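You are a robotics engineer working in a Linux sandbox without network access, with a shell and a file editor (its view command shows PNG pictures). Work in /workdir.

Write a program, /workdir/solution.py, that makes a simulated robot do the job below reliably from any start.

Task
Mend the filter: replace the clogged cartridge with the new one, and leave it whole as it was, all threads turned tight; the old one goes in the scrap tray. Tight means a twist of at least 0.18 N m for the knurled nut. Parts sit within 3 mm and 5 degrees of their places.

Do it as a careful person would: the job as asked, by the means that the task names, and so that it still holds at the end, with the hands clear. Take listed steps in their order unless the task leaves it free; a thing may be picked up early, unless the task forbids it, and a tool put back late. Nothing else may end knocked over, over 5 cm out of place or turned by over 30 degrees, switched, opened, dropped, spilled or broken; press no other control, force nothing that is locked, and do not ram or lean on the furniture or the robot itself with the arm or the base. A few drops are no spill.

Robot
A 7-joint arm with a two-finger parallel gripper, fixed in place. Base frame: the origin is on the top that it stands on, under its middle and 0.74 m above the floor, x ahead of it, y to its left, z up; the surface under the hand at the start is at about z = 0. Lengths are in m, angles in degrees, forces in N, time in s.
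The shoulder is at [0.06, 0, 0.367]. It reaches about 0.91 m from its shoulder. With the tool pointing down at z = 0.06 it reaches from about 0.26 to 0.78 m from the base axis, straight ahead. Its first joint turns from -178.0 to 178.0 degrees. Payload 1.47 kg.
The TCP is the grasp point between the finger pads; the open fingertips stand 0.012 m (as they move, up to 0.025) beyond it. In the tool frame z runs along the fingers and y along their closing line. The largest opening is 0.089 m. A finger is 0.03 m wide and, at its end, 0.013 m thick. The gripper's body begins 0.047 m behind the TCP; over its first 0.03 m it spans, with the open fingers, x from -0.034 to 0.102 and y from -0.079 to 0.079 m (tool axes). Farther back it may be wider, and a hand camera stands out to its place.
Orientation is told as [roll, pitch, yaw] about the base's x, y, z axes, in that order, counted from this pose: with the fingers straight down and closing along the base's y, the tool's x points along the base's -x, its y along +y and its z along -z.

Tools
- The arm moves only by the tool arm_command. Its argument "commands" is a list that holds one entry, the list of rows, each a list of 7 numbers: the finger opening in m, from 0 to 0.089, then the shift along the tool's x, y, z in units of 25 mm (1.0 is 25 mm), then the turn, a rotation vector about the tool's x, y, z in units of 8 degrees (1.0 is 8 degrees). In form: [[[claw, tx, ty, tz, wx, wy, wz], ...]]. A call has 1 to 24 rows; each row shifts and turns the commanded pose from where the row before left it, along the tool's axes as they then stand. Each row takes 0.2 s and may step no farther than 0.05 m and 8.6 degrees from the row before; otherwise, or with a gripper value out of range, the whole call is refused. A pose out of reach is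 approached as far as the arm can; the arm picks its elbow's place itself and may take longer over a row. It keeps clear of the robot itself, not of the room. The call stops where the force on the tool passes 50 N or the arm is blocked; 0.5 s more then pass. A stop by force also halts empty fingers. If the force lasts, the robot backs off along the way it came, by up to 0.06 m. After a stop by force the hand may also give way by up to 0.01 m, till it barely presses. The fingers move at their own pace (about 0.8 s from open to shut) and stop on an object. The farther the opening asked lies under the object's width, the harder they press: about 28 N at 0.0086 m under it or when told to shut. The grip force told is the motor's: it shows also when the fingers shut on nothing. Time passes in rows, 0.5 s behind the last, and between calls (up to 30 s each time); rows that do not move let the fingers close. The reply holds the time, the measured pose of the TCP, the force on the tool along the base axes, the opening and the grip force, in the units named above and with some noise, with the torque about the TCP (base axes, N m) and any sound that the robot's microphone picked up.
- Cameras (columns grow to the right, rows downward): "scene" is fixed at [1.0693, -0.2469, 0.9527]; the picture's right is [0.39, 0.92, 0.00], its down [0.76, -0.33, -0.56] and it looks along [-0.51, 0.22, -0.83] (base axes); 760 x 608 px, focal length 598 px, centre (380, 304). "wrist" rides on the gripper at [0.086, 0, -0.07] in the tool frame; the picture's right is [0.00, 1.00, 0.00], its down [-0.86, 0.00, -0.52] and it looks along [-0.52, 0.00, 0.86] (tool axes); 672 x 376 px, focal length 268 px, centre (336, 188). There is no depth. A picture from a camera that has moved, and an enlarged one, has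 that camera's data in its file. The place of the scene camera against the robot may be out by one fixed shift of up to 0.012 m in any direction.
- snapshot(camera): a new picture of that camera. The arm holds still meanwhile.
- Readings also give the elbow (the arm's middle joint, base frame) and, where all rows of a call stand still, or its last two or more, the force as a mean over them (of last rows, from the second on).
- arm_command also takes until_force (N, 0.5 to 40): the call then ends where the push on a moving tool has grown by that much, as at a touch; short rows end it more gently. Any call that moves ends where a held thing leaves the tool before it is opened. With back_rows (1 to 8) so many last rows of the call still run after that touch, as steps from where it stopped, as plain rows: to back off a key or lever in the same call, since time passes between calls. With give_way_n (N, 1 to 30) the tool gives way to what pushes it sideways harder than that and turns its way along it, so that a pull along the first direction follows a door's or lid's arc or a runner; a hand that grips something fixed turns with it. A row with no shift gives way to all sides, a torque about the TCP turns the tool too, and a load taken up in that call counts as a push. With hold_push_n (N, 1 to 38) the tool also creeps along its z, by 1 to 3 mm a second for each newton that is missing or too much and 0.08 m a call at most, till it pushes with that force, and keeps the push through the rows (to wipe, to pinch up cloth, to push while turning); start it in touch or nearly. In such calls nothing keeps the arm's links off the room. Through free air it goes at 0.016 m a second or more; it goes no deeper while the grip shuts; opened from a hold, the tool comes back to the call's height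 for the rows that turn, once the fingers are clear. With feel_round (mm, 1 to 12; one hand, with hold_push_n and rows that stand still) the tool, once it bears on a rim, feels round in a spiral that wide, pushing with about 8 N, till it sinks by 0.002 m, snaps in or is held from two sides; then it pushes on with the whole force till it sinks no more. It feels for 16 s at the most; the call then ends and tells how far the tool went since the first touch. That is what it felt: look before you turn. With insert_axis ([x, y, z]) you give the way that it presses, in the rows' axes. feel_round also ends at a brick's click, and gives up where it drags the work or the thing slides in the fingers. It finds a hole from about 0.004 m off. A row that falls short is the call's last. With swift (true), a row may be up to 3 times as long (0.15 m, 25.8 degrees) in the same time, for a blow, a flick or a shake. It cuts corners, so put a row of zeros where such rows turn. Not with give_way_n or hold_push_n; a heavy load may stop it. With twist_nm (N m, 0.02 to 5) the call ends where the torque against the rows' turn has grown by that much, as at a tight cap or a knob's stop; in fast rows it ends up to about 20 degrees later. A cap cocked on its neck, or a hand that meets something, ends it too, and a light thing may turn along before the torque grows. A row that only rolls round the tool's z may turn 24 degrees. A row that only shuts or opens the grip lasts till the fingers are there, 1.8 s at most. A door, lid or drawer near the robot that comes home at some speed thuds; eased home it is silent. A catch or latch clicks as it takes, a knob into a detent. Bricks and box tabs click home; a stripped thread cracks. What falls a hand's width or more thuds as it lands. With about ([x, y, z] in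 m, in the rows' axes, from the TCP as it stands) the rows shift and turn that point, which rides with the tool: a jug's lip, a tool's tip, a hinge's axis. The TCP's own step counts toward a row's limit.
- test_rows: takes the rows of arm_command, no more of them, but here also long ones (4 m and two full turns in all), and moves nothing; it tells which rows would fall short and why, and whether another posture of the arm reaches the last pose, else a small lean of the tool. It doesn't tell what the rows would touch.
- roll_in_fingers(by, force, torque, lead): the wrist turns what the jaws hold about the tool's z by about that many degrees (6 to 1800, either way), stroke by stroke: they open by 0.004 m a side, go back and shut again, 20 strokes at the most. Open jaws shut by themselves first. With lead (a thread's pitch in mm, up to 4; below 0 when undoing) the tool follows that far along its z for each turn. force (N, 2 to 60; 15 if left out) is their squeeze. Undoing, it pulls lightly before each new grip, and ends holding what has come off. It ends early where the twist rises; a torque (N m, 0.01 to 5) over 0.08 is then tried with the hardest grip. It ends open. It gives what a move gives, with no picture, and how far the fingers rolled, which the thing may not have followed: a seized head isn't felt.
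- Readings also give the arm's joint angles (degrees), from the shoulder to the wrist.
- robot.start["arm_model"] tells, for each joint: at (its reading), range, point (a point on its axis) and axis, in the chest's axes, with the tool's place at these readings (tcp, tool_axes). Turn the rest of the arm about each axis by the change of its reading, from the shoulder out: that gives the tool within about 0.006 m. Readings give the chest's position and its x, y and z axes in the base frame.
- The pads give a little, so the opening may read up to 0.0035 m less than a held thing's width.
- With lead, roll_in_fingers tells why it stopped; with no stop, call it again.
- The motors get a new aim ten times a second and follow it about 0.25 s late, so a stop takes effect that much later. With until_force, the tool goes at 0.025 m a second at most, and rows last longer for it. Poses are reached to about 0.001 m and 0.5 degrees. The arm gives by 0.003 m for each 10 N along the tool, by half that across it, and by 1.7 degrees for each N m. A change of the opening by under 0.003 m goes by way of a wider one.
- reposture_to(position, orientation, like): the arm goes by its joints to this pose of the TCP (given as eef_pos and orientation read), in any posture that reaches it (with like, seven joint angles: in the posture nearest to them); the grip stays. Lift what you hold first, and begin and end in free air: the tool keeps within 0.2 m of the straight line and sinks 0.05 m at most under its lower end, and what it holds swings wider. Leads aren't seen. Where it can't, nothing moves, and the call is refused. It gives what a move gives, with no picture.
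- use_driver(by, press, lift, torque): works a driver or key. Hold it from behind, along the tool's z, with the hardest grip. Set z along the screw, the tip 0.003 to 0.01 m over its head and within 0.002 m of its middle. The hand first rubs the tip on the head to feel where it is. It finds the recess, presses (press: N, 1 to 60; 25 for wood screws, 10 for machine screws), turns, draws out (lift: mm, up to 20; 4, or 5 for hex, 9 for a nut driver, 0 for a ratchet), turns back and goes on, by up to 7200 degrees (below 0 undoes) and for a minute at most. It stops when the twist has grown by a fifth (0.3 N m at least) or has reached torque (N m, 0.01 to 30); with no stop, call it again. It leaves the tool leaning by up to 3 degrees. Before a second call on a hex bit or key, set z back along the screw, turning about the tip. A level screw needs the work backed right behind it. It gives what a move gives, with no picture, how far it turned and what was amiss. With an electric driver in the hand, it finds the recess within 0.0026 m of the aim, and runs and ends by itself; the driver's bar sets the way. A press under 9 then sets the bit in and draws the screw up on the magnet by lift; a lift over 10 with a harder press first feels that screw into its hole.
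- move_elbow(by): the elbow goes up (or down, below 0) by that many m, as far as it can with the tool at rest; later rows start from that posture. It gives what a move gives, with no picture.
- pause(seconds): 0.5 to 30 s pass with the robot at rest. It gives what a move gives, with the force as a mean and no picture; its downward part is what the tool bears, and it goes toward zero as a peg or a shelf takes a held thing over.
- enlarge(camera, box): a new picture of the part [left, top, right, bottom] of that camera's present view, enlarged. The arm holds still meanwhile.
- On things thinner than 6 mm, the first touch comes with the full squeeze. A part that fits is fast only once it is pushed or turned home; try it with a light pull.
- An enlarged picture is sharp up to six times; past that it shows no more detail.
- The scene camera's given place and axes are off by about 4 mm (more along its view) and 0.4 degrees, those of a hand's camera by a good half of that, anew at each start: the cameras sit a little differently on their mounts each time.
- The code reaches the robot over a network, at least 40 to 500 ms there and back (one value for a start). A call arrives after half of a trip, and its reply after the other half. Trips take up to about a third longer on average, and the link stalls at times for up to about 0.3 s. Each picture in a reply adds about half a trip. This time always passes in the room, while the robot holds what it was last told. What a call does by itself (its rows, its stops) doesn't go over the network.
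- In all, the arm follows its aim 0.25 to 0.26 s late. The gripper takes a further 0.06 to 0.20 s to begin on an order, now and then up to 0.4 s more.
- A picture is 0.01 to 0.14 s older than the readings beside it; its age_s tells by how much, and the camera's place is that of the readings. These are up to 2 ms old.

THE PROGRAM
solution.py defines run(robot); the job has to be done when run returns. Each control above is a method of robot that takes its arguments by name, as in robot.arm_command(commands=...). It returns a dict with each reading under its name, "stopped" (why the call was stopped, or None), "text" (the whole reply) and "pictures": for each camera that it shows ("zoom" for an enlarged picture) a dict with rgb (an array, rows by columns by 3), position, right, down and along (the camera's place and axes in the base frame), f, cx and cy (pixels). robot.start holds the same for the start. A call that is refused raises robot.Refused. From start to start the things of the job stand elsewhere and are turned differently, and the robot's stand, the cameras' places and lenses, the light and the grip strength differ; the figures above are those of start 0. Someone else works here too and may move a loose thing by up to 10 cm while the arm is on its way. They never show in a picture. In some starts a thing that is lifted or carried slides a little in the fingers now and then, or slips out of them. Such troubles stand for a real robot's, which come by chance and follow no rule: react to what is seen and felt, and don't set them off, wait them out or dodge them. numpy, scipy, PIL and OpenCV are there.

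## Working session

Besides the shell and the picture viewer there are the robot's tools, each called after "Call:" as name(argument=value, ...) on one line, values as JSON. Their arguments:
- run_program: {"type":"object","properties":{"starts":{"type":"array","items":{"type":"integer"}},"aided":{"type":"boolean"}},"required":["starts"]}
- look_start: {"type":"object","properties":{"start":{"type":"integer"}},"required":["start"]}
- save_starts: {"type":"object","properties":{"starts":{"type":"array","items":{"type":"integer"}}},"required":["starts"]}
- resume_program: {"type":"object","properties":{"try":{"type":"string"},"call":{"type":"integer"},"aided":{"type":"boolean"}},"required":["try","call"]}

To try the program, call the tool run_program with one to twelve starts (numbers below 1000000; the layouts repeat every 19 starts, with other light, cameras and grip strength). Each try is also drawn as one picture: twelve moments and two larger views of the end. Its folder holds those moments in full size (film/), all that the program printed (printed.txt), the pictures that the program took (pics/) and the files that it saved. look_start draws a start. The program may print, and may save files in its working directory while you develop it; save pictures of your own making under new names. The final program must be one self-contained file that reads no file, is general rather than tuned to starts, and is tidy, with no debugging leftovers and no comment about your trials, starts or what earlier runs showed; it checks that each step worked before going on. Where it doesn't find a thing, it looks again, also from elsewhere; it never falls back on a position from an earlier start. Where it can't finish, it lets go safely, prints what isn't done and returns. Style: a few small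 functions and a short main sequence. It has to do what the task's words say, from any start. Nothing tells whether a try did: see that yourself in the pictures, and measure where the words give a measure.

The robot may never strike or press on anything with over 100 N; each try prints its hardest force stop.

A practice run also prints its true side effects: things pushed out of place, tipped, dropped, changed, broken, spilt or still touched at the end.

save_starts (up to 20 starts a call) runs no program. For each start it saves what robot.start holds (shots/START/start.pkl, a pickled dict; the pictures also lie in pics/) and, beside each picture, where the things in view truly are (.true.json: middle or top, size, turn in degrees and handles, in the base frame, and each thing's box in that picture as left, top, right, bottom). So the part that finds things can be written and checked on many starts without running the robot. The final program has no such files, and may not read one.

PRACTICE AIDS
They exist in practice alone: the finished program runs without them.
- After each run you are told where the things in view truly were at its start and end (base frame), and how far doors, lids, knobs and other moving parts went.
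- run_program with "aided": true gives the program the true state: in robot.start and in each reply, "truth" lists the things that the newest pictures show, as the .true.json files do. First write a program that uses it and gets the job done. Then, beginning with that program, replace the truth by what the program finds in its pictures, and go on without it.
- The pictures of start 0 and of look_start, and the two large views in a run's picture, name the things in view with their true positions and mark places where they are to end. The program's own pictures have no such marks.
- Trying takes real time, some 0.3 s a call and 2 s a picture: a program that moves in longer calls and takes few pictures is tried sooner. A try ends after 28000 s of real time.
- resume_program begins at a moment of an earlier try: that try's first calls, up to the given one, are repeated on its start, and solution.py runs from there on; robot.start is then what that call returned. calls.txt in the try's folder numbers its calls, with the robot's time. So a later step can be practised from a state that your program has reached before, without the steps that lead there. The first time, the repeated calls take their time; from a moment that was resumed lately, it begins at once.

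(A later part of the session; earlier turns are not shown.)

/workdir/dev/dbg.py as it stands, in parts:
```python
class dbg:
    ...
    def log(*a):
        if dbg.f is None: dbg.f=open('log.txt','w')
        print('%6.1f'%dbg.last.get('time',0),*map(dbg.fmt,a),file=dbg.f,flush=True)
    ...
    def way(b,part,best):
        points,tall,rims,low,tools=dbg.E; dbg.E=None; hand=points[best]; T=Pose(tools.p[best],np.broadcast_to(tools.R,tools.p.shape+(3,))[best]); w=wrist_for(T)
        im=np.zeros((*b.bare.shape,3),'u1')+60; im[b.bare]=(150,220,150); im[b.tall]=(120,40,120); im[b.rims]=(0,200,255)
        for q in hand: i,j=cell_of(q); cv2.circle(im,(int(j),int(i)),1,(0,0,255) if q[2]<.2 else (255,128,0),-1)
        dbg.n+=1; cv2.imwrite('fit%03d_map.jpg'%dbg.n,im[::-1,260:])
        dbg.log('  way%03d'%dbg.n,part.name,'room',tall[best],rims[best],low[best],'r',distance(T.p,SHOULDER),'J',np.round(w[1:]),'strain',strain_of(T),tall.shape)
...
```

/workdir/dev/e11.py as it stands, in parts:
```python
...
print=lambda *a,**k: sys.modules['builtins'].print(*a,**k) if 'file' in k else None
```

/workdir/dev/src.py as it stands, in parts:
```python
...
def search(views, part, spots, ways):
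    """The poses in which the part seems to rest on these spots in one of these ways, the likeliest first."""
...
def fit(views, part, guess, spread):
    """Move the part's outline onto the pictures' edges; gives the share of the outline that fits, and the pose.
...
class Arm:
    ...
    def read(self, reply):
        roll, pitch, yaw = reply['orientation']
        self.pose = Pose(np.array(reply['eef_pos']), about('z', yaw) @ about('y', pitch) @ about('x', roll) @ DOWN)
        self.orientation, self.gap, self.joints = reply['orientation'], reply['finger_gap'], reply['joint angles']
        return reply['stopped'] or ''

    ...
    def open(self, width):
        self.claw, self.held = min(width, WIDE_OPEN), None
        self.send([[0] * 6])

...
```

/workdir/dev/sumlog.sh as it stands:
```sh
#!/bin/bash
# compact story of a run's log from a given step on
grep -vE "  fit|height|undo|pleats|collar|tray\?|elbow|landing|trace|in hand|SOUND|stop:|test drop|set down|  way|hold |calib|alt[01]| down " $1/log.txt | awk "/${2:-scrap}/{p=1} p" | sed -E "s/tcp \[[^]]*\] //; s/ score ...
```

Call:
run_program(starts=[100,101,102,103,104,105,106,107,108,109,110,111], aided=true)

```text
start 100: the program ran to its end; ended at 1374 s after 677 calls; force stops 0; side effects: pf nut on the floor; picture: runs/039_start100/film.png
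truly, at the start (base frame, m): new cartridge middle [0.46, 0.339, 0.035], turned 171.0 degrees; filter hood middle [0.332, 0.375, 0.09], turned -135.0 degrees; knurled nut middle [0.378, 0.42, 0.133], turned -135.0 degrees; knurled nut middle [0.287, 0.33, 0.133], turned -135.0 degrees; clogged cartridge middle [0.332, 0.375, 0.065], turned -135.0 degrees; scrap tray top [0.301, 0.167, 0.004], turned -139.0 degrees
truly, at the end (base frame, m): new cartridge middle [0.46, 0.339, 0.035], turned 171.0 degrees; filter hood middle [0.332, 0.375, 0.09], turned -135.0 degrees; knurled nut middle [0.287, 0.33, 0.133], turned -135.0 degrees; clogged cartridge middle [0.332, 0.375, 0.065], turned -135.0 degrees; scrap tray top [0.301, 0.167, 0.004], turned -139.0 degrees; scrap tray middle [0.301, 0.167, 0.018], turned -139.0 degrees
[0] 47 s; [0] 47 s; [0] 49 s; {((1.287, 2.98, -0.726), 90), ((1.219, 2.894, -0.726), 90)} FAILED the nut is not to be seen

start 101: the program ran to its end; ended at 1157 s after 611 calls; force stops 0; side effects: none; picture: runs/039_start101/film.png
truly, at the start (base frame, m): new cartridge middle [0.554, 0.417, 0.035], turned -154.0 degrees; filter hood middle [0.403, 0.375, 0.09], turned -135.0 degrees; knurled nut middle [0.448, 0.42, 0.133], turned -135.0 degrees; knurled nut middle [0.358, 0.33, 0.133], turned -135.0 degrees; clogged cartridge middle [0.403, 0.375, 0.065], turned -135.0 degrees; scrap tray top [0.283, 0.165, 0.004], turned -114.0 degrees; scrap tray middle [0.283, 0.165, 0.018], turned -114.0 degrees
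truly, at the end (base frame, m): new cartridge middle [0.554, 0.417, 0.035], turned -154.0 degrees; filter hood middle [0.403, 0.375, 0.09], turned -135.0 degrees; knurled nut middle [0.558, 0.29, 0.008], turned -80.0 degrees; knurled nut middle [0.358, 0.33, 0.133], turned -135.0 degrees; clogged cartridge middle [0.403, 0.375, 0.065], turned -135.0 degrees; scrap tray top [0.283, 0.165, 0.004], turned -114.0 degrees; leaflet middle [0.823, 0.347, 0.133], turned -118.0 degrees; scrap tray middle [0.283, 0.165, 0.018], turned -114.0 degrees
[0] 45 s; [90] 483 s; [180] 153 s;

start 102: the program ran to its end; ended at 700 s after 348 calls; force stops 0; side effects: none; picture: runs/039_start102/film.png
truly, at the start (base frame, m): new cartridge middle [0.087, -0.379, 0.035], turned -81.0 degrees; filter hood middle [0.262, -0.516, 0.09], turned -45.0 degrees; knurled nut middle [0.216, -0.471, 0.133], turned -45.0 degrees; knurled nut middle [0.307, -0.561, 0.133], turned -45.0 degrees; clogged cartridge middle [0.262, -0.516, 0.065], turned -45.0 degrees; scrap tray top [0.469, -0.641, 0.004], turned -25.0 degrees
truly, at the end (base frame, m): new cartridge middle [0.087, -0.379, 0.035], turned -81.0 degrees; filter hood middle [0.262, -0.516, 0.09], turned -45.0 degrees; knurled nut middle [0.216, -0.471, 0.133], turned -45.0 degrees; knurled nut middle [0.425, -0.813, 0.014], turned 111.0 degrees; clogged cartridge middle [0.262, -0.516, 0.065], turned -45.0 degrees; scrap tray top [0.477, -0.644, 0.004], turned -25.0 degrees; leaflet middle [0.356, -0.204, 0.133], turned -44.0 degrees
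[0] 42 s; {((0.425, -0.813, 0.014), 90)} FAILED the nut is not to be seen

start 103: the program ran to its end; ended at 1293 s after 654 calls; force stops 0; side effects: none; picture: runs/039_start103/film.png
truly, at the start (base frame, m): new cartridge middle [0.253, 0.281, 0.035], turned 178.0 degrees; filter hood middle [0.375, 0.403, 0.09], turned 45.0 degrees; knurled nut middle [0.33, 0.358, 0.133], turned 45.0 degrees; knurled nut middle [0.42, 0.448, 0.133], turned 45.0 degrees; clogged cartridge middle [0.375, 0.403, 0.065], turned 45.0 degrees; scrap tray top [0.509, 0.575, 0.004], turned 45.0 degrees; leaflet middle [-0.082, 0.469, 0.133], turned 41.0 degrees
truly, at the end (base frame, m): new cartridge middle [0.253, 0.281, 0.035], turned 178.0 degrees; filter hood middle [0.375, 0.403, 0.09], turned 45.0 degrees; knurled nut middle [0.33, 0.358, 0.133], turned 45.0 degrees; knurled nut middle [0.213, 0.454, 0.008], turned 108.0 degrees; clogged cartridge middle [0.375, 0.403, 0.065], turned 45.0 degrees; scrap tray top [0.509, 0.575, 0.004], turned 45.0 degrees; leaflet middle [-0.095, 0.477, 0.133], turned 44.0 degrees; scrap tray middle [0.509, 0.575, 0.018], turned 45.0 degrees
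[0] 46 s; [0] 85 s; [0] 48 s; [90] 126 s; [180] 278 s;

start 104: the program ran to its end; ended at 1017 s after 400 calls; force stops 0; side effects: none; picture: runs/039_start104/film.png
truly, at the start (base frame, m): new cartridge middle [0.713, 0.205, 0.035], turned -26.0 degrees; filter hood middle [0.55, 0.18, 0.09], turned -180.0 degrees; knurled nut middle [0.614, 0.18, 0.133], turned -180.0 degrees; knurled nut middle [0.486, 0.18, 0.133], turned -180.0 degrees; clogged cartridge middle [0.55, 0.18, 0.065], turned -180.0 degrees; scrap tray top [0.286, 0.225, 0.004], turned -163.0 degrees
truly, at the end (base frame, m): new cartridge middle [0.713, 0.205, 0.035], turned -26.0 degrees; filter hood middle [0.55, 0.18, 0.09], turned -180.0 degrees; knurled nut middle [0.614, 0.18, 0.133], turned -180.0 degrees; knurled nut middle [0.666, 0.067, 0.008], turned 128.0 degrees; clogged cartridge middle [0.55, 0.18, 0.065], turned -180.0 degrees; scrap tray top [0.286, 0.225, 0.004], turned -163.0 degrees; leaflet middle [0.829, -0.141, 0.133], turned 178.0 degrees
[180] 261 s; [180] 246 s;

start 105: the program ran to its end; ended at 898 s after 397 calls; force stops 0; side effects: none; picture: runs/039_start105/film.png
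truly, at the start (base frame, m): new cartridge middle [0.264, 0.114, 0.035], turned -106.0 degrees; filter hood middle [0.339, 0.297, 0.09], turned 45.0 degrees; knurled nut middle [0.294, 0.252, 0.133], turned 45.0 degrees; knurled nut middle [0.385, 0.342, 0.133], turned 45.0 degrees; clogged cartridge middle [0.339, 0.297, 0.065], turned 45.0 degrees; scrap tray top [0.443, 0.557, 0.004], turned 55.0 degrees
truly, at the end (base frame, m): new cartridge middle [0.264, 0.114, 0.035], turned -106.0 degrees; filter hood middle [0.339, 0.297, 0.09], turned 45.0 degrees; knurled nut middle [0.314, 0.456, 0.008], turned 32.0 degrees; knurled nut middle [0.385, 0.342, 0.133], turned 45.0 degrees; clogged cartridge middle [0.339, 0.297, 0.065], turned 45.0 degrees; scrap tray top [0.443, 0.557, 0.004], turned 55.0 degrees; scrap tray middle [0.443, 0.557, 0.018], turned 55.0 degrees
[180] 226 s; [90] 194 s;

start 106: the program ran to its end; ended at 1240 s after 520 calls; force stops 0; side effects: none; picture: runs/039_start106/film.png
truly, at the start (base frame, m): new cartridge middle [0.231, 0.295, 0.035], turned -49.0 degrees; filter hood middle [0.375, 0.403, 0.09], turned 45.0 degrees; knurled nut middle [0.33, 0.358, 0.133], turned 45.0 degrees; knurled nut middle [0.42, 0.448, 0.133], turned 45.0 degrees; clogged cartridge middle [0.375, 0.403, 0.065], turned 45.0 degrees; scrap tray top [0.53, 0.601, 0.004], turned 18.0 degrees
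truly, at the end (base frame, m): new cartridge middle [0.231, 0.295, 0.035], turned -49.0 degrees; filter hood middle [0.375, 0.403, 0.09], turned 45.0 degrees; knurled nut middle [0.33, 0.358, 0.133], turned 45.0 degrees; knurled nut middle [0.499, 0.78, 0.008], turned 37.0 degrees; clogged cartridge middle [0.375, 0.403, 0.065], turned 45.0 degrees; scrap tray top [0.53, 0.601, 0.004], turned 18.0 degrees; leaflet middle [0.036, 0.474, 0.133], turned 31.0 degrees; scrap tray middle [0.53, 0.601, 0.018], turned 18.0 degrees
[0] 53 s; [0] 56 s; {((0.499, 0.78, 0.008), 0)} FAILED the nut is not to be seen

start 107: the program ran to its end; ended at 1170 s after 595 calls; force stops 0; side effects: none; picture: runs/039_start107/film.png
truly, at the start (base frame, m): new cartridge middle [0.161, 0.362, 0.035], turned -51.0 degrees; filter hood middle [0.339, 0.297, 0.09], turned 45.0 degrees; knurled nut middle [0.294, 0.252, 0.133], turned 45.0 degrees; knurled nut middle [0.385, 0.342, 0.133], turned 45.0 degrees; clogged cartridge middle [0.339, 0.297, 0.065], turned 45.0 degrees; scrap tray top [0.531, 0.407, 0.004], turned 41.0 degrees; leaflet middle [-0.064, 0.449, 0.133], turned 34.0 degrees
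truly, at the end (base frame, m): new cartridge middle [0.161, 0.362, 0.035], turned -51.0 degrees; filter hood middle [0.339, 0.297, 0.09], turned 45.0 degrees; knurled nut middle [0.287, 0.381, 0.008], turned 74.0 degrees; knurled nut middle [0.385, 0.342, 0.133], turned 45.0 degrees; clogged cartridge middle [0.339, 0.297, 0.065], turned 45.0 degrees; scrap tray top [0.531, 0.407, 0.004], turned 41.0 degrees; scrap tray middle [0.531, 0.407, 0.018], turned 41.0 degrees; leaflet middle [-0.064, 0.449, 0.133], turned 34.0 degrees
[0] 46 s; {((0.287, 0.381, 0.008), 180)} FAILED the nut does not get to its place

start 108: the program ran to its end; ended at 1119 s after 558 calls; force stops 0; side effects: none; picture: runs/039_start108/film.png
truly, at the start (base frame, m): new cartridge middle [0.718, 0.272, 0.035], turned -111.0 degrees; filter hood middle [0.55, 0.18, 0.09], turned -180.0 degrees; knurled nut middle [0.614, 0.18, 0.133], turned -180.0 degrees; knurled nut middle [0.486, 0.18, 0.133], turned -180.0 degrees; clogged cartridge middle [0.55, 0.18, 0.065], turned -180.0 degrees; scrap tray top [0.322, 0.081, 0.004], turned -154.0 degrees; scrap tray middle [0.322, 0.081, 0.018], turned -154.0 degrees
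truly, at the end (base frame, m): new cartridge middle [0.718, 0.272, 0.035], turned -111.0 degrees; filter hood middle [0.55, 0.18, 0.09], turned -180.0 degrees; knurled nut middle [0.614, 0.18, 0.133], turned -180.0 degrees; knurled nut middle [0.674, -0.054, 0.008], turned -103.0 degrees; clogged cartridge middle [0.55, 0.18, 0.065], turned -180.0 degrees; scrap tray top [0.322, 0.081, 0.004], turned -154.0 degrees; leaflet middle [0.89, -0.115, 0.133], turned 164.0 degrees
[180] 187 s; {((0.674, -0.054, 0.008), 180)} FAILED the nut is not to be seen

start 109: the program ran to its end; ended at 1316 s after 593 calls; force stops 0; side effects: none; picture: runs/039_start109/film.png
truly, at the start (base frame, m): new cartridge middle [0.128, -0.196, 0.035], turned 133.0 degrees; filter hood middle [0.297, -0.269, 0.09], turned -45.0 degrees; knurled nut middle [0.252, -0.223, 0.133], turned -45.0 degrees; knurled nut middle [0.342, -0.314, 0.133], turned -45.0 degrees; clogged cartridge middle [0.297, -0.269, 0.065], turned -45.0 degrees; scrap tray top [0.423, -0.436, 0.004], turned -29.0 degrees; leaflet middle [0.284, 0.192, 0.133], turned -54.0 degrees
truly, at the end (base frame, m): new cartridge middle [0.128, -0.196, 0.035], turned 133.0 degrees; filter hood middle [0.297, -0.269, 0.09], turned -45.0 degrees; knurled nut middle [0.559, -0.298, 0.008], turned 164.0 degrees; knurled nut middle [0.342, -0.314, 0.133], turned -45.0 degrees; clogged cartridge middle [0.297, -0.269, 0.065], turned -45.0 degrees; scrap tray top [0.423, -0.436, 0.004], turned -29.0 degrees; scrap tray middle [0.423, -0.436, 0.018], turned -29.0 degrees
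[0] 54 s; [180] 417 s; [180] 228 s;

start 110: the program ran to its end; ended at 1145 s after 546 calls; force stops 0; side effects: none; picture: runs/039_start110/film.png
truly, at the start (base frame, m): new cartridge middle [0.395, -0.567, 0.035], turned -10.0 degrees; filter hood middle [0.375, -0.403, 0.09], turned 135.0 degrees; knurled nut middle [0.42, -0.448, 0.133], turned 135.0 degrees; knurled nut middle [0.329, -0.358, 0.133], turned 135.0 degrees; clogged cartridge middle [0.375, -0.403, 0.065], turned 135.0 degrees; scrap tray top [0.125, -0.324, 0.004], turned 145.0 degrees; scrap tray middle [0.125, -0.324, 0.018], turned 145.0 degrees
truly, at the end (base frame, m): new cartridge middle [0.395, -0.567, 0.035], turned -10.0 degrees; filter hood middle [0.375, -0.403, 0.09], turned 135.0 degrees; knurled nut middle [0.42, -0.448, 0.133], turned 135.0 degrees; knurled nut middle [0.237, -0.258, 0.008], turned -55.0 degrees; clogged cartridge middle [0.375, -0.403, 0.065], turned 135.0 degrees; scrap tray top [0.117, -0.334, 0.004], turned 148.0 degrees; scrap tray middle [0.117, -0.334, 0.018], turned 148.0 degrees
[0] 49 s; [90] 395 s; [90] 184 s;

start 111: the program ran to its end; ended at 1435 s after 761 calls; force stops 0; side effects: none; picture: runs/039_start111/film.png
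truly, at the start (base frame, m): new cartridge middle [0.038, -0.217, 0.035], turned 17.0 degrees; filter hood middle [0.02, -0.4, 0.09], turned -90.0 degrees; knurled nut middle [0.02, -0.336, 0.133], turned -90.0 degrees; knurled nut middle [0.02, -0.464, 0.133], turned -90.0 degrees; clogged cartridge middle [0.02, -0.4, 0.065], turned -90.0 degrees; scrap tray top [-0.01, -0.655, 0.004], turned -76.0 degrees
truly, at the end (base frame, m): new cartridge middle [0.038, -0.217, 0.035], turned 17.0 degrees; filter hood middle [0.02, -0.4, 0.09], turned -90.0 degrees; knurled nut middle [0.02, -0.336, 0.133], turned -90.0 degrees; knurled nut middle [0.054, -0.458, 0.016], turned -102.0 degrees; clogged cartridge middle [0.02, -0.4, 0.065], turned -90.0 degrees; scrap tray top [-0.02, -0.657, 0.004], turned -78.0 degrees; scrap tray middle [-0.02, -0.657, 0.018], turned -78.0 degrees; leaflet middle [0.308, -0.158, 0.133], turned -98.0 degrees
[0] 47 s; [0] 19 s; [180] 197 s; [0] 43 s; {((0.054, -0.458, 0.016), 180)} FAILED the nut does not get to its place
```

```bash
cd /workdir; cat > dev/story.sh <<'E'
dev/sumlog.sh runs/$1 "${2:-DROPPED}" 150 | grep -vE "guess|carry|found" | sed -E "s/\('knu', \[[^]]*0.133\], [^)]*\),? ?//; s/\{'until_force': 6\}//; s/truth nut true \[\('knu',//; s/ +/ /g"
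E
chmod +x dev/story.sh; for s in 101 109 110 107; do echo "=== $s"; dev/story.sh 039_start$s | head -48 | tail -44; done
```

```text
=== 101
 353.7 DROPPED {((0.66, 0.356, 0.008), 0)}
 399.1 [0.66, 0.356, 0.008], 62.0, 0), ]
 409.1 [0.66, 0.356, 0.008], 62.0, 0), ]
 420.8 pick nut lean 5 turn -59.14 tilt 0
 459.8 DROPPED {((0.518, 0.23, 0.014), 90)}
 507.8 [0.518, 0.23, 0.014], -135.0, 90), ]
 518.0 pick nut lean -80 turn -72.57 tilt 90
 539.2 MET shallow [0.5078 0.2388 0.0308] [0.508 0.2399 0.0541]
 554.6 [0.518, 0.23, 0.014], -135.0, 90), ]
 564.9 pick nut lean 90 turn 107.8 tilt 90
 589.2 MET shallow [0.5095 0.2371 0.0303] [0.5111 0.2376 0.052]
 604.2 [0.518, 0.23, 0.014], -135.0, 90), ]
 614.4 pick nut lean 90 turn 107.8 tilt 90
 632.0 MET shallow [0.5098 0.2372 0.0302] [0.5113 0.2379 0.052]
 647.3 [0.518, 0.23, 0.014], -135.0, 90), ]
 657.3 pick nut lean -80 turn -72.19 tilt 90
 682.3 MET shallow [0.5079 0.2388 0.0306] [0.5075 0.2393 0.0539]
 697.3 [0.518, 0.23, 0.014], -135.0, 90), ]
 707.5 pick nut FACES lean 90 turn 107.9 tilt 90
 739.7 place nut [0.4166 0.1752 0.014] tilt 90 turn 88.85
 797.7 [0.447, 0.18, 0.014], 25.0, 90), ]
 810.1 pick nut FACES lean 90 turn 89.44 tilt 90
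 842.6 place nut [0.4168 0.1633 0.014] tilt 90 turn 88.83
 870.1 [0.42, 0.157, 0.014], 23.0, 90), ]
 882.5 pick nut lean -85 turn -91.47 tilt 90
 908.7 place nut [0.3946 0.1016 0.0206] tilt 55 turn 60.93
 943.2 [0.395, 0.118, 0.008], -174.0, 0), ]
 953.6 [0.395, 0.118, 0.008], -174.0, 0), ]
 963.7 pick nut lean 0 turn 19.21 tilt 0
1002.1 DROPPED {((0.423, 0.144, 0.008), 180)}
1052.0 [0.423, 0.144, 0.008], 50.0, 180), ]
1062.4 pick nut lean 160 turn 9.166 tilt 180
1092.7 place nut [0.5357 0.3186 0.0137] tilt 102 turn 89.22
1155.4 [0.558, 0.29, 0.008], -80.0, 0), ]
=== 109
 394.4 DROPPED {((0.423, -0.164, 0.008), 0)}
 448.6 [0.423, -0.164, 0.008], -133.0, 0), ]
 461.9 [0.423, -0.164, 0.008], -133.0, 0), ]
 474.1 pick nut EDGE lean 0 turn 101.7 tilt 0
 507.6 place nut [0.42 -0.12 0.016] tilt 0 turn -70
 543.6 [0.418, -0.119, 0.008], 54.0, 0), ]
 555.9 pick nut lean 0 turn -52.98 tilt 0
 596.1 DROPPED {((0.315, -0.135, 0.008), 180)}
 645.0 [0.315, -0.135, 0.008], -155.0, 180), ]
 658.8 pick nut lean 150 turn 64.52 tilt 180
 694.5 place nut [0.5557 -0.2571 0.0137] tilt 102 turn 89.2
 733.7 [0.556, -0.27, 0.014], 153.0, 90), ]
 749.7 pick nut lean -85 turn -88.87 tilt 90
 782.0 place nut [0.5351 -0.2837 0.0206] tilt 55 turn -10.12
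 789.5 !! RETRY the nut slipped out of the fingers [0.5398 -0.2883 0.0645]
 846.2 [0.64, -0.374, 0.008], -85.0, 180), ]
 858.7 pick nut lean 150 turn -98.12 tilt 180
 886.6 place nut [0.6293 -0.3542 0.0137] tilt 102 turn 79.34
 925.5 [0.63, -0.366, 0.014], 132.0, 90), ]
 939.9 pick nut lean -85 turn -105.4 tilt 90
 980.5 place nut [0.6027 -0.366 0.0206] tilt 55 turn -80.56
1012.7 [0.597, -0.381, 0.008], -133.0, 0), ]
1026.0 [0.597, -0.381, 0.008], -133.0, 0), ]
1038.1 pick nut lean 0 turn 0.9591 tilt 0
1084.0 DROPPED {((0.642, -0.401, 0.008), 180)}
1139.5 [0.642, -0.401, 0.008], -103.0, 180), ]
1151.8 pick nut lean 150 turn 145.4 tilt 180
1183.8 place nut [0.57 -0.2829 0.0137] tilt 102 turn 69.28
1221.8 [0.563, -0.292, 0.014], 138.0, 90), ]
1235.8 pick nut lean -85 turn -103.4 tilt 90
1278.3 place nut [0.5488 -0.2823 0.0206] tilt 55 turn -30.33
1312.2 [0.559, -0.298, 0.008], 164.0, 0), ]
=== 110
 380.5 DROPPED {((0.224, -0.256, 0.008), 0)}
 429.6 [0.224, -0.256, 0.008], 174.0, 0)]
 442.2 [0.224, -0.256, 0.008], 174.0, 0)]
 454.9 pick nut lean 0 turn -41.21 tilt 0
 496.5 DROPPED {((0.167, -0.181, 0.014), 90)}
 546.6 [0.167, -0.181, 0.014], -31.0, 90)]
 557.9 pick nut FACES lean 90 turn 116.4 tilt 90
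 585.5 place nut [0.2356 -0.2664 0.014] tilt 90 turn 39.08
 588.2 !! RETRY the nut slipped out of the fingers [0.1728 -0.1854 0.1657]
 635.3 [0.141, -0.232, 0.008], 40.0, 180)]
 646.8 pick nut lean -180 turn -36.92 tilt 180
 681.4 place nut [0 -0.276 0] tilt 180 turn 110
 720.1 [-0.001, -0.276, 0.008], 155.0, 180)]
 731.4 pick nut lean 150 turn -84.76 tilt 180
 762.9 place nut [0.2691 -0.2797 0.0137] tilt 102 turn -98.74
 807.0 [0.282, -0.279, 0.014], -60.0, 90)]
 820.9 pick nut lean 85 turn -97.29 tilt 90
 852.4 place nut [0.27 -0.3094 0.0206] tilt 55 turn 79.01
 891.5 [0.254, -0.314, 0.008], -174.0, 0)]
 903.4 [0.254, -0.314, 0.008], -174.0, 0)]
 914.7 pick nut lean 0 turn 68.35 tilt 0
 956.3 DROPPED {((0.099, -0.239, 0.014), 90)}
1005.2 [0.099, -0.239, 0.014], 167.0, 90)]
1020.2 pick nut lean -85 turn -21.63 tilt 90
1034.3 MET [0.1021 -0.2277 0.0905] [0.1029 -0.2264 0.1073] [-97 -14 27 180 9 10 22]
1034.3 !! RETRY the hand met something on its way [0.1029 -0.2264 0.1073]
1053.3 [0.099, -0.239, 0.014], 167.0, 90)]
1068.4 pick nut lean -85 turn -22.76 tilt 90
1103.8 place nut [0.224 -0.2692 0.0206] tilt 55 turn 111.1
1140.1 [0.237, -0.258, 0.008], -55.0, 0)]
=== 107
 440.4 [0.303, 0.499, 0.008], 180.0, 0), ]
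 451.5 [0.303, 0.499, 0.008], 180.0, 0), ]
 461.9 pick nut lean 0 turn -49.29 tilt 0
 477.3 !! RETRY the nut is no longer where it was seen [0.3022 0.4987 0.0879]
 521.1 [0.368, 0.439, 0.008], 173.0, 0), ]
 531.6 pick nut lean 0 turn 24.58 tilt 0
 567.1 DROPPED {((0.287, 0.381, 0.008), 180)}
 610.6 [0.287, 0.381, 0.008], 74.0, 180), ]
 621.4 pick nut lean 160 turn 34.64 tilt 180
 642.8 MET shallow [0.2873 0.3829 0.03] [0.2877 0.383 0.0546]
 659.1 [0.287, 0.381, 0.008], 74.0, 180), ]
 669.6 pick nut lean 175 turn 45.01 tilt 180
 692.3 MET shallow [0.2874 0.3815 0.0274] [0.2875 0.3817 0.052]
 707.5 [0.287, 0.381, 0.008], 74.0, 180), ]
 718.1 pick nut lean 175 turn 72.93 tilt 180
 739.8 MET shallow [0.2868 0.3817 0.0282] [0.2871 0.3814 0.0521]
 754.1 [0.287, 0.381, 0.008], 74.0, 180), ]
 764.6 pick nut lean 150 turn 63.44 tilt 180
 787.0 MET shallow [0.286 0.3833 0.031] [0.2862 0.3824 0.0551]
 802.6 [0.287, 0.381, 0.008], 74.0, 180), ]
 813.0 pick nut lean 175 turn 43.84 tilt 180
 834.5 MET shallow [0.2872 0.3817 0.0277] [0.2873 0.3819 0.0521]
 849.9 [0.287, 0.381, 0.008], 74.0, 180), ]
 860.3 pick nut lean 175 turn 92.06 tilt 180
 878.6 MET shallow [0.2869 0.3812 0.0275] [0.2873 0.3817 0.0517]
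 893.8 [0.287, 0.381, 0.008], 74.0, 180), ]
 904.2 pick nut EDGE lean 180 turn 17.23 tilt 180
 925.0 MET shallow [0.2895 0.3894 0.0262] [0.2897 0.3897 0.051]
 940.7 [0.287, 0.381, 0.008], 74.0, 180), ]
 951.1 pick nut lean -170 turn -72.53 tilt 180
 974.0 MET shallow [0.2856 0.3815 0.0285] [0.2853 0.3821 0.0528]
 988.7 [0.287, 0.381, 0.008], 74.0, 180), ]
 999.0 pick nut lean 175 turn 46.91 tilt 180
1020.5 MET shallow [0.2871 0.3816 0.0273] [0.2872 0.3812 0.0522]
1035.6 [0.287, 0.381, 0.008], 74.0, 180), ]
1046.0 pick nut EDGE lean 180 turn 17.1 tilt 180
1069.4 MET shallow [0.2893 0.3895 0.0265] [0.2896 0.39 0.0511]
1085.1 [0.287, 0.381, 0.008], 74.0, 180), ]
1095.5 pick nut lean 175 turn 81.37 tilt 180
1115.2 MET shallow [0.2866 0.3814 0.0277] [0.2863 0.3817 0.0518]
1130.0 [0.287, 0.381, 0.008], 74.0, 180), ]
1140.5 pick nut lean -170 turn -78.08 tilt 180
1162.7 MET shallow [0.286 0.3816 0.0288] [0.2861 0.3817 0.0525]
1162.7 FAILED the nut does not get to its place
```

```bash
cd /workdir; awk '/DROPPED.*0.674/{p=1} p' runs/039_start108/log.txt | head -30 | cut -c1-170; echo; grep -E "way[0-9]|pick|MET" runs/039_start107/log.txt | sed -n '8,30p' | cut -c1-150;  grep -E "way[0-9]|pick|MET" runs/039_start101/log.txt | sed -n '6,16p' | cut -c1-150; echo; dev/story.sh 039_start111 'DROPPED.*0.054' | head -30
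```

```text
 608.0 DROPPED {((0.674, -0.054, 0.008), 180)}
 613.3 guess nut [0.5932 -0.0624 0.016] tilt 0 score None
 623.2   fit048 nut 3 [0 0 0] tilt 0.0 share 0.00
 623.2   fit049 nut 3 [0 0 0] tilt 0.0 share 0.00
 636.5   elbow [-9 10 31 101 -5 70 -81] [20 10 0 101 0 70 -85] [15 9 6 101 -1 70 -85]
 636.5 guess nut [0.612 0.18 0.144] tilt 0 score 0.0989
 636.5 guess nut [0.672 -0.051 0.014] tilt 0 score 0.0256
 655.2   elbow [20 34 -34 82 20 70 59] [-5 34 0 82 0 68 70] [-3 30 -2 82 2 68 69]
 655.2   fit050 nut 3 [1.915 -3.143 -3.837] tilt 0.6 share 0.53
 655.2   fit051 nut 3 [1.947 -3.104 -3.811] tilt 1.0 share 0.54
 655.2 guess nut [0.759 -0.036 0.014] tilt 90 score 0.036
 665.4   fit052 nut 3 [4.318 0.3859 15.28] tilt 86.8 share 0.31
 665.4   fit053 nut 3 [4.318 0.3859 15.28] tilt 86.8 share 0.31
 665.4 guess nut [0.6 0.165 0.014] tilt 90 score 0.0223
 670.3   elbow [-9 21 30 100 -12 63 -62] [17 21 0 100 0 62 -70] [16 18 1 100 -0 62 -69]
 676.3   fit054 nut 3 [-0.8669 5.438 1.586] tilt 90.0 share 0.23
 676.3   fit055 nut 3 [1.26 13.05 3.551] tilt 92.5 share 0.28
 687.8   elbow [50 -29 -25 136 -12 71 12] [20 -29 0 136 0 70 0] [20 -26 1 137 0 70 -0]
 691.1 guess nut [0.612 0.18 0.144] tilt 0 score 0.0889
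 691.1 guess nut [0.666 -0.051 0.014] tilt 90 score 0.0237
 706.8   elbow [24 34 -38 84 21 70 -12] [-4 34 0 84 0 67 0] [-6 29 3 84 -2 67 1]
 709.8   fit056 nut 3 [8.363 -3.129 5.668] tilt 87.7 share 0.09
 709.8   fit057 nut 3 [7.883 -3.485 -2.917] tilt 1.9 share 0.46
 709.8 guess nut [0.711 0.168 0.014] tilt 90 score 0.0224
 720.3   fit058 nut 3 [-0.7478 2.047 0.8175] tilt 90.3 share 0.01
 720.3   fit059 nut 3 [-0.7478 2.047 0.8175] tilt 90.3 share 0.01
 720.3 guess nut [0.684 0.222 0.014] tilt 90 score 0.0181
 728.6   fit060 nut 3 [-5.368 -4.177 0.9262] tilt 86.9 share 0.02
 728.6   fit061 nut 3 [-5.368 -4.177 0.9262] tilt 86.9 share 0.02
 739.6 guess nut [0.615 0.18 0.144] tilt 0 score 0.0997

 461.9   way033 nut room 0.0084 -0.0066 -0.045 r 0.548 J [86 91 -71] strain 0.0077 (72, 2)
 461.9 pick nut  lean 0 turn -49.29 tilt 0 width 0.028
 477.3 trace bring > take > pick
 531.6   way038 nut room 0.009 0.0378 0.0318 r 0.5357 J [0 27 -25] strain 0.0022 (72, 72)
 531.6   way039 nut room 0.006 0.0551 0.0108 r 0.5366 J [0 27 -84] strain 0.0074 (72, 4)
 531.6   way040 nut room 0.0222 -0.0042 -0.0791 r 0.5399 J [62 120 -47] strain 0.6039 (72, 2)
 531.6 pick nut  lean 0 turn 24.58 tilt 0 width 0.028
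 621.4   way046 nut room 0.0096 -0.0042 -0.009 r 0.4457 J [-14 44 -19] strain 0.0017 (72, 72)
 621.4   way047 nut room 0.009 -0.0066 -0.0042 r 0.4468 J [-0 15 -69] strain 0.0075 (72, 4)
 621.4   way048 nut room 0.015 0.006 -0.003 r 0.4596 J [0 146 90] strain 1.377 (72, 2)
 621.4 pick nut  lean 160 turn 34.64 tilt 180 width 0.028
 642.8 MET shallow [0.2873 0.3829 0.03] [0.2877 0.383 0.0546]
 642.8 trace bring > take > pick
 669.6   way051 nut room 0.009 -0.0042 -0.0066 r 0.4444 J [0 21 -43] strain 0.0038 (72, 72)
 669.6   way052 nut room 0.0126 -0.0066 -0.0042 r 0.4462 J [0 15 -74] strain 0.0079 (72, 4)
 669.6   way053 nut room -0.015 -0.0066 -0.015 r 0.4326 J [-99 91 -83] strain 0.0151 (72, 2)
 669.6 pick nut  lean 175 turn 45.01 tilt 180 width 0.028
 692.3 MET shallow [0.2874 0.3815 0.0274] [0.2875 0.3817 0.052]
 692.3 trace bring > take > pick
 718.1   way056 nut room 0.0096 -0.0084 -0.015 r 0.444 J [0 18 -70] strain 0.0068 (72, 72)
 718.1   way057 nut room 0.015 -0.0066 -0.0042 r 0.4457 J [0 15 -77] strain 0.0082 (72, 4)
 718.1   way058 nut room -0.018 -0.0066 -0.018 r 0.433 J [-97 91 -85] strain 0.0134 (72, 2)
 718.1 pick nut  lean 175 turn 72.93 tilt 180 width 0.028
 420.8   way030 nut room -0.015 0.1409 0.0126 r 0.6966 J [0 49 61] strain 0.0054 (72, 72)
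 420.8   way031 nut room -0.015 0.1349 0.0192 r 0.692 J [0 54 -125] strain 0.0362 (72, 4)
 420.8   way032 nut room -0.003 0.162 -0.003 r 0.7027 J [-65 121 41] strain 2.127 (72, 2)
 420.8 pick nut  lean 5 turn -59.14 tilt 0 width 0.028
 518.0   way037 nut room 0.0264 -0.0066 -0.012 r 0.5078 J [0 17 78] strain 0.0079 (72, 72)
 518.0   way038 nut room 0.021 -0.006 -0.0126 r 0.506 J [0 20 -106] strain 0.0211 (72, 4)
 518.0   way039 nut room 0.0108 -0.0042 -0.0042 r 0.5132 J [0 29 -18] strain 0.0016 (72, 2)
 518.0 pick nut  lean -80 turn -72.57 tilt 90 width 0.028
 539.2 MET shallow [0.5078 0.2388 0.0308] [0.508 0.2399 0.0541]
 539.2 trace bring > take > pick
 564.9   way042 nut room 0.0294 -0.0066 -0.012 r 0.5085 J [0 21 -108] strain 0.0222 (72, 72)

 903.5 DROPPED {((0.054, -0.458, 0.016), 180)}
 947.1 [0.054, -0.458, 0.016], -102.0, 180)]
 959.7 pick nut lean 155 turn 48.65 tilt 180
 970.3 MET [0.0556 -0.4591 0.0991] [0.0571 -0.4607 0.1459] [-74 28 -10 112 -13 61 -33]
 970.3 !! RETRY the hand met something on its way [0.0571 -0.4607 0.1459]
 984.7 [0.054, -0.458, 0.016], -102.0, 180)]
 998.3 pick nut lean 150 turn 47.32 tilt 180
1008.6 MET [0.0556 -0.4594 0.0991] [0.0557 -0.4607 0.1563] [-73 30 -10 107 -14 68 -31]
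1008.6 !! RETRY the hand met something on its way [0.0557 -0.4607 0.1563]
1023.0 [0.054, -0.458, 0.016], -102.0, 180)]
1036.9 pick nut lean -175 turn 44.22 tilt 180
1046.8 MET [0.0528 -0.4566 0.0967] [0.0538 -0.4567 0.148] [-81 14 -10 134 12 29 -55]
1046.8 !! RETRY the hand met something on its way [0.0538 -0.4567 0.148]
1060.6 [0.054, -0.458, 0.016], -102.0, 180)]
1074.4 pick nut lean 170 turn 18.54 tilt 180
1084.7 MET [0.0541 -0.4588 0.0972] [0.0542 -0.4583 0.1665] [-80 18 -10 121 0 51 -18]
1084.7 !! RETRY the hand met something on its way [0.0542 -0.4583 0.1665]
1099.1 [0.054, -0.458, 0.016], -102.0, 180)]
1111.8 pick nut lean 170 turn 72.32 tilt 180
1121.4 MET [0.055 -0.4577 0.0976] [0.0557 -0.4571 0.1443] [-70 18 -18 128 -6 39 -63]
1121.4 !! RETRY the hand met something on its way [0.0557 -0.4571 0.1443]
1135.1 [0.054, -0.458, 0.016], -102.0, 180)]
1148.8 pick nut lean -175 turn -112.5 tilt 180
1163.5 MET [0.0544 -0.4577 0.0967] [0.0538 -0.4579 0.145] [-77 17 -12 129 -2 37 116]
1163.5 !! RETRY the hand met something on its way [0.0538 -0.4579 0.145]
1177.8 [0.054, -0.458, 0.016], -102.0, 180)]
1190.1 pick nut lean 170 turn -135.1 tilt 180
1200.5 MET [0.0524 -0.456 0.0977] [0.0525 -0.4565 0.149] [-78 13 -14 137 24 26 114]
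1200.5 !! RETRY the hand met something on its way [0.0525 -0.4565 0.149]
1215.6 [0.054, -0.458, 0.016], -102.0, 180)]
```

```bash
cd /workdir; python3 - <<'E'
import cv2,numpy as np,glob,re
def crop(f,c):
    im=cv2.imread(f); x=int((c[0]+.96)/.003)-260; y=639-int((c[1]+.96)/.003)
    return cv2.resize(np.pad(im,((60,60),(60,60),(0,0)))[y:y+120,x:x+120],(376,376),interpolation=cv2.INTER_NEAREST)
rows=[]
def fitbefore(d,n):
    L=[l for l in open(d+'/log.txt') if re.search(r'fit\d+ nut 3',l) and int(re.search(r'fit(\d+)',l)[1])<=n]
    return cv2.imread(d+'/'+re.search(r'fit\d+',L[-1])[0]+'_nut.jpg')
for d,n,c in (('runs/039_start107',46,(.287,.381)),('runs/039_start101',37,(.518,.23))):
    rows.append(np.hstack([fitbefore(d,n),crop(d+'/fit%03d_map.jpg'%n,c)]))
rows.append(cv2.imread('runs/039_start108/fit050_nut.jpg'))
f=[l for l in open('runs/039_start111/log.txt') if 'way' in l and float(l.split()[0])>950][0]; n=int(re.search(r'way(\d+)',f)[1]); print(f)
rows.append(np.hstack([fitbefore('runs/039_start111',n),crop('runs/039_start111/fit%03d_map.jpg'%n,(.054,-.458))]))
W=max(r.shape[1] for r in rows)
cv2.imwrite('/tmp/o.png',cv2.resize(np.vstack([np.pad(r,((0,0),(0,W-r.shape[1]),(0,0))) for r in rows]),None,fx=.75,fy=.75))
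E
```

```text
 959.7   way077 nut room -0.0096 0.0192 -0.0306 r 0.4591 J [-22 50 -25] strain 0.0022 (72, 72)
```

View /tmp/o.png

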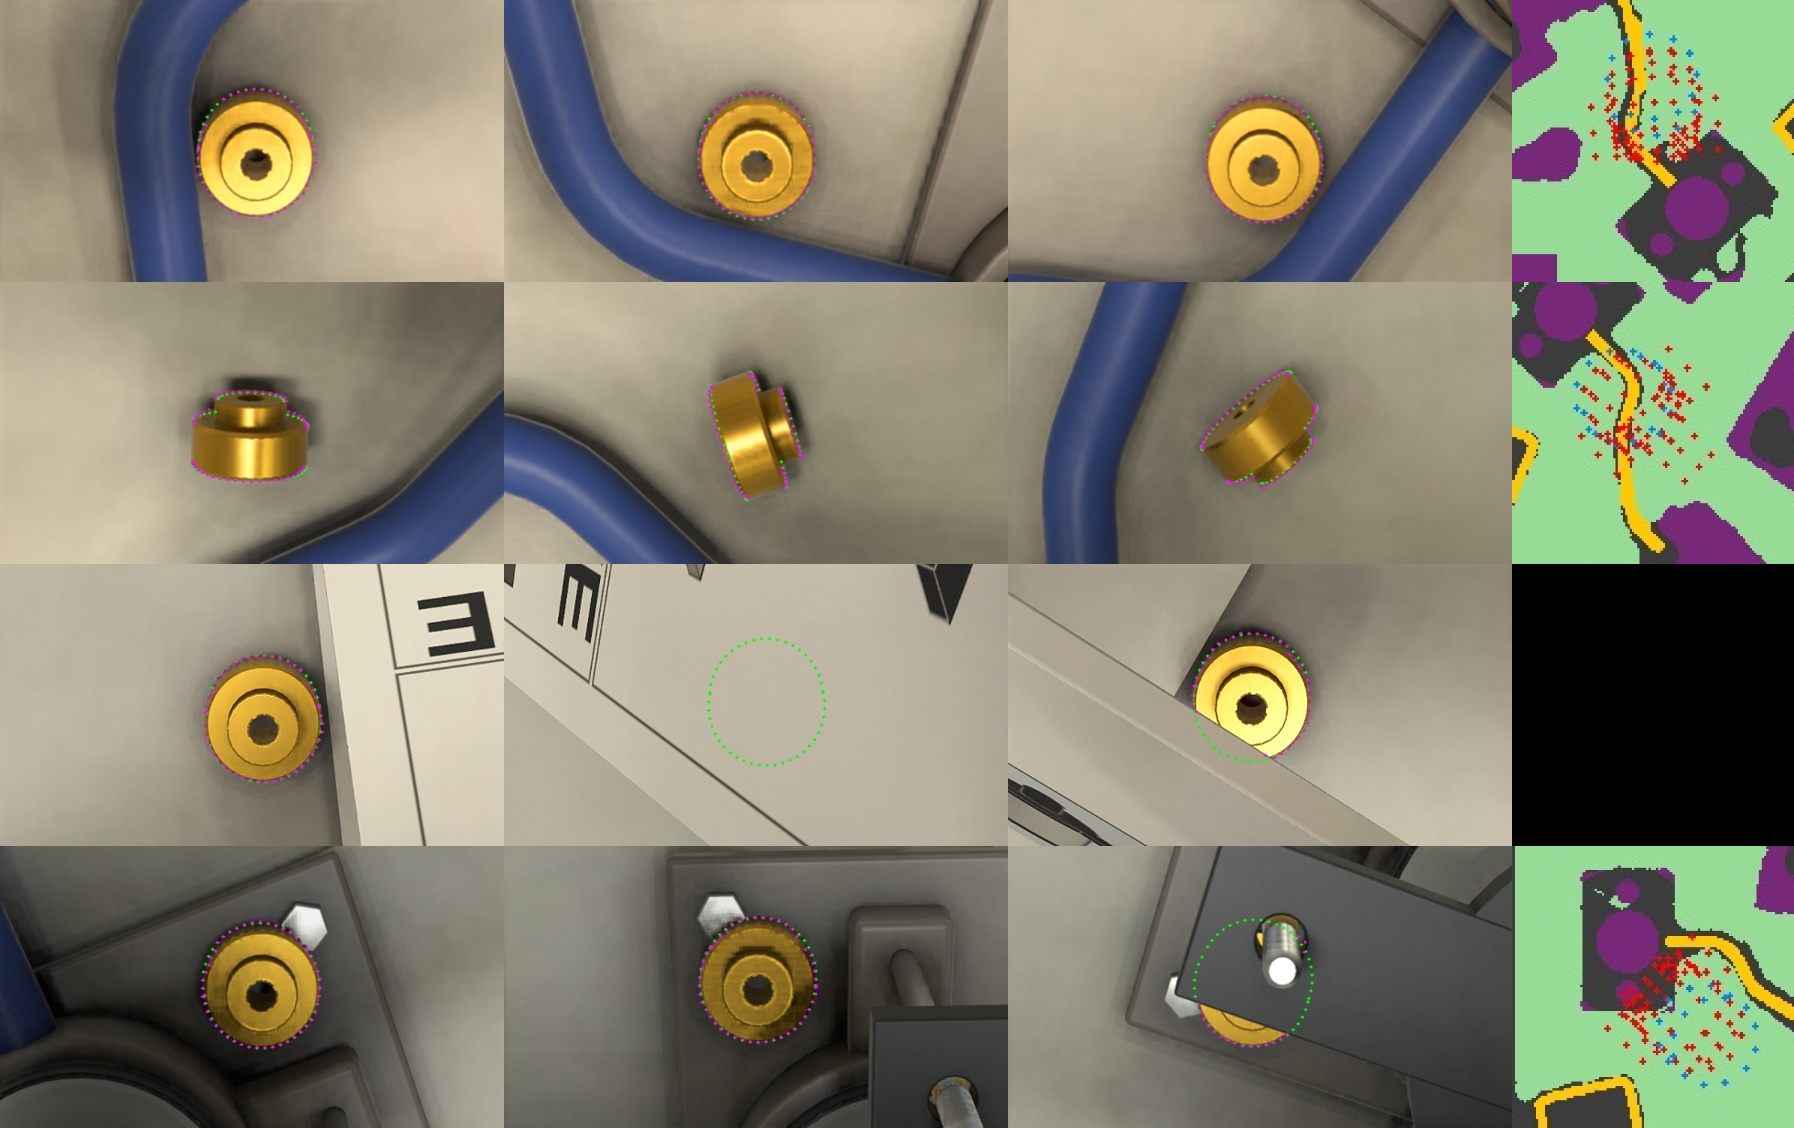

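```bash
cd /workdir; python3 - <<'E'
import glob,re,cv2,numpy as np
L=[]
for f in glob.glob('runs/03[2-9]_start*/log.txt'):
    ls=open(f).read().split('\n')
    for i,l in enumerate(ls):
        m=re.search(r'(fit\d+) nut 3 .*share (\S+)',l)
        if m and not re.search(r'fit\d+ nut 3',ls[i+1]) and .33<float(m[2])<.62: L.append((float(m[2]),f.replace('log.txt',m[1]+'_nut.jpg')))
L.sort(); print(len(L)); 
seen={}; K=[]
for s,f in L:
    d=f.split('/')[1]; seen[d]=seen.get(d,0)+1
    if seen[d]<=2: K.append((s,f))
ims=[]
for s,f in K[:36]:
    im=cv2.resize(cv2.imread(f),(600,112)); cv2.putText(im,'%.2f %s'%(s,f[5:18]),(3,16),0,.55,(0,0,255),2); ims.append(im)
ims+=[ims[0]*0]*(-len(ims)%3); cv2.imwrite('/tmp/o.png',np.vstack([np.hstack(ims[i:i+3]) for i in range(0,len(ims),3)]))
E
```

```text
19
```

View /tmp/o.png

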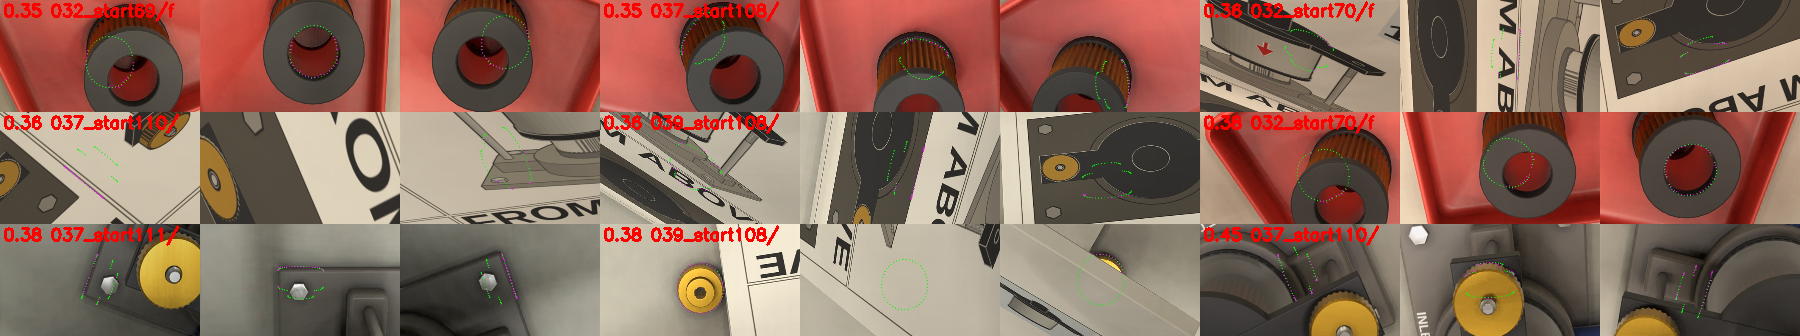

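```bash
cd /workdir; python3 - <<'E'
import glob,re,cv2,numpy as np
L=[]
for f in glob.glob('runs/03[0-9]_start*/log.txt'):
    ls=open(f).read().split('\n')
    for i,l in enumerate(ls):
        m=re.search(r'(fit\d+) (hood|new|clogged)( cartridge)? 3 .*share (\S+)',l)
        if m and not re.search(r'fit\d+ .* 3 \[',ls[i+1]) and .42<float(m[4])<.68: L.append((float(m[4]),f.replace('log.txt',m[1]+'_%s.jpg'%m[2]),m[2]))
L.sort(); print(len(L)); 
seen={}; K=[]
for s,f,n in L:
    d=f.split('/')[1]; seen[d]=seen.get(d,0)+1
    if seen[d]<=2: K.append((s,f,n))
ims=[]
for s,f,n in K[:36]:
    im=cv2.resize(cv2.imread(f),(600,112)); cv2.putText(im,'%.2f %s %s'%(s,f[5:18],n),(3,16),0,.55,(0,0,255),2); ims.append(im)
ims+=[ims[0]*0]*(-len(ims)%3); cv2.imwrite('/tmp/o.png',np.vstack([np.hstack(ims[i:i+3]) for i in range(0,len(ims),3)]))
E
```

```text
17
```

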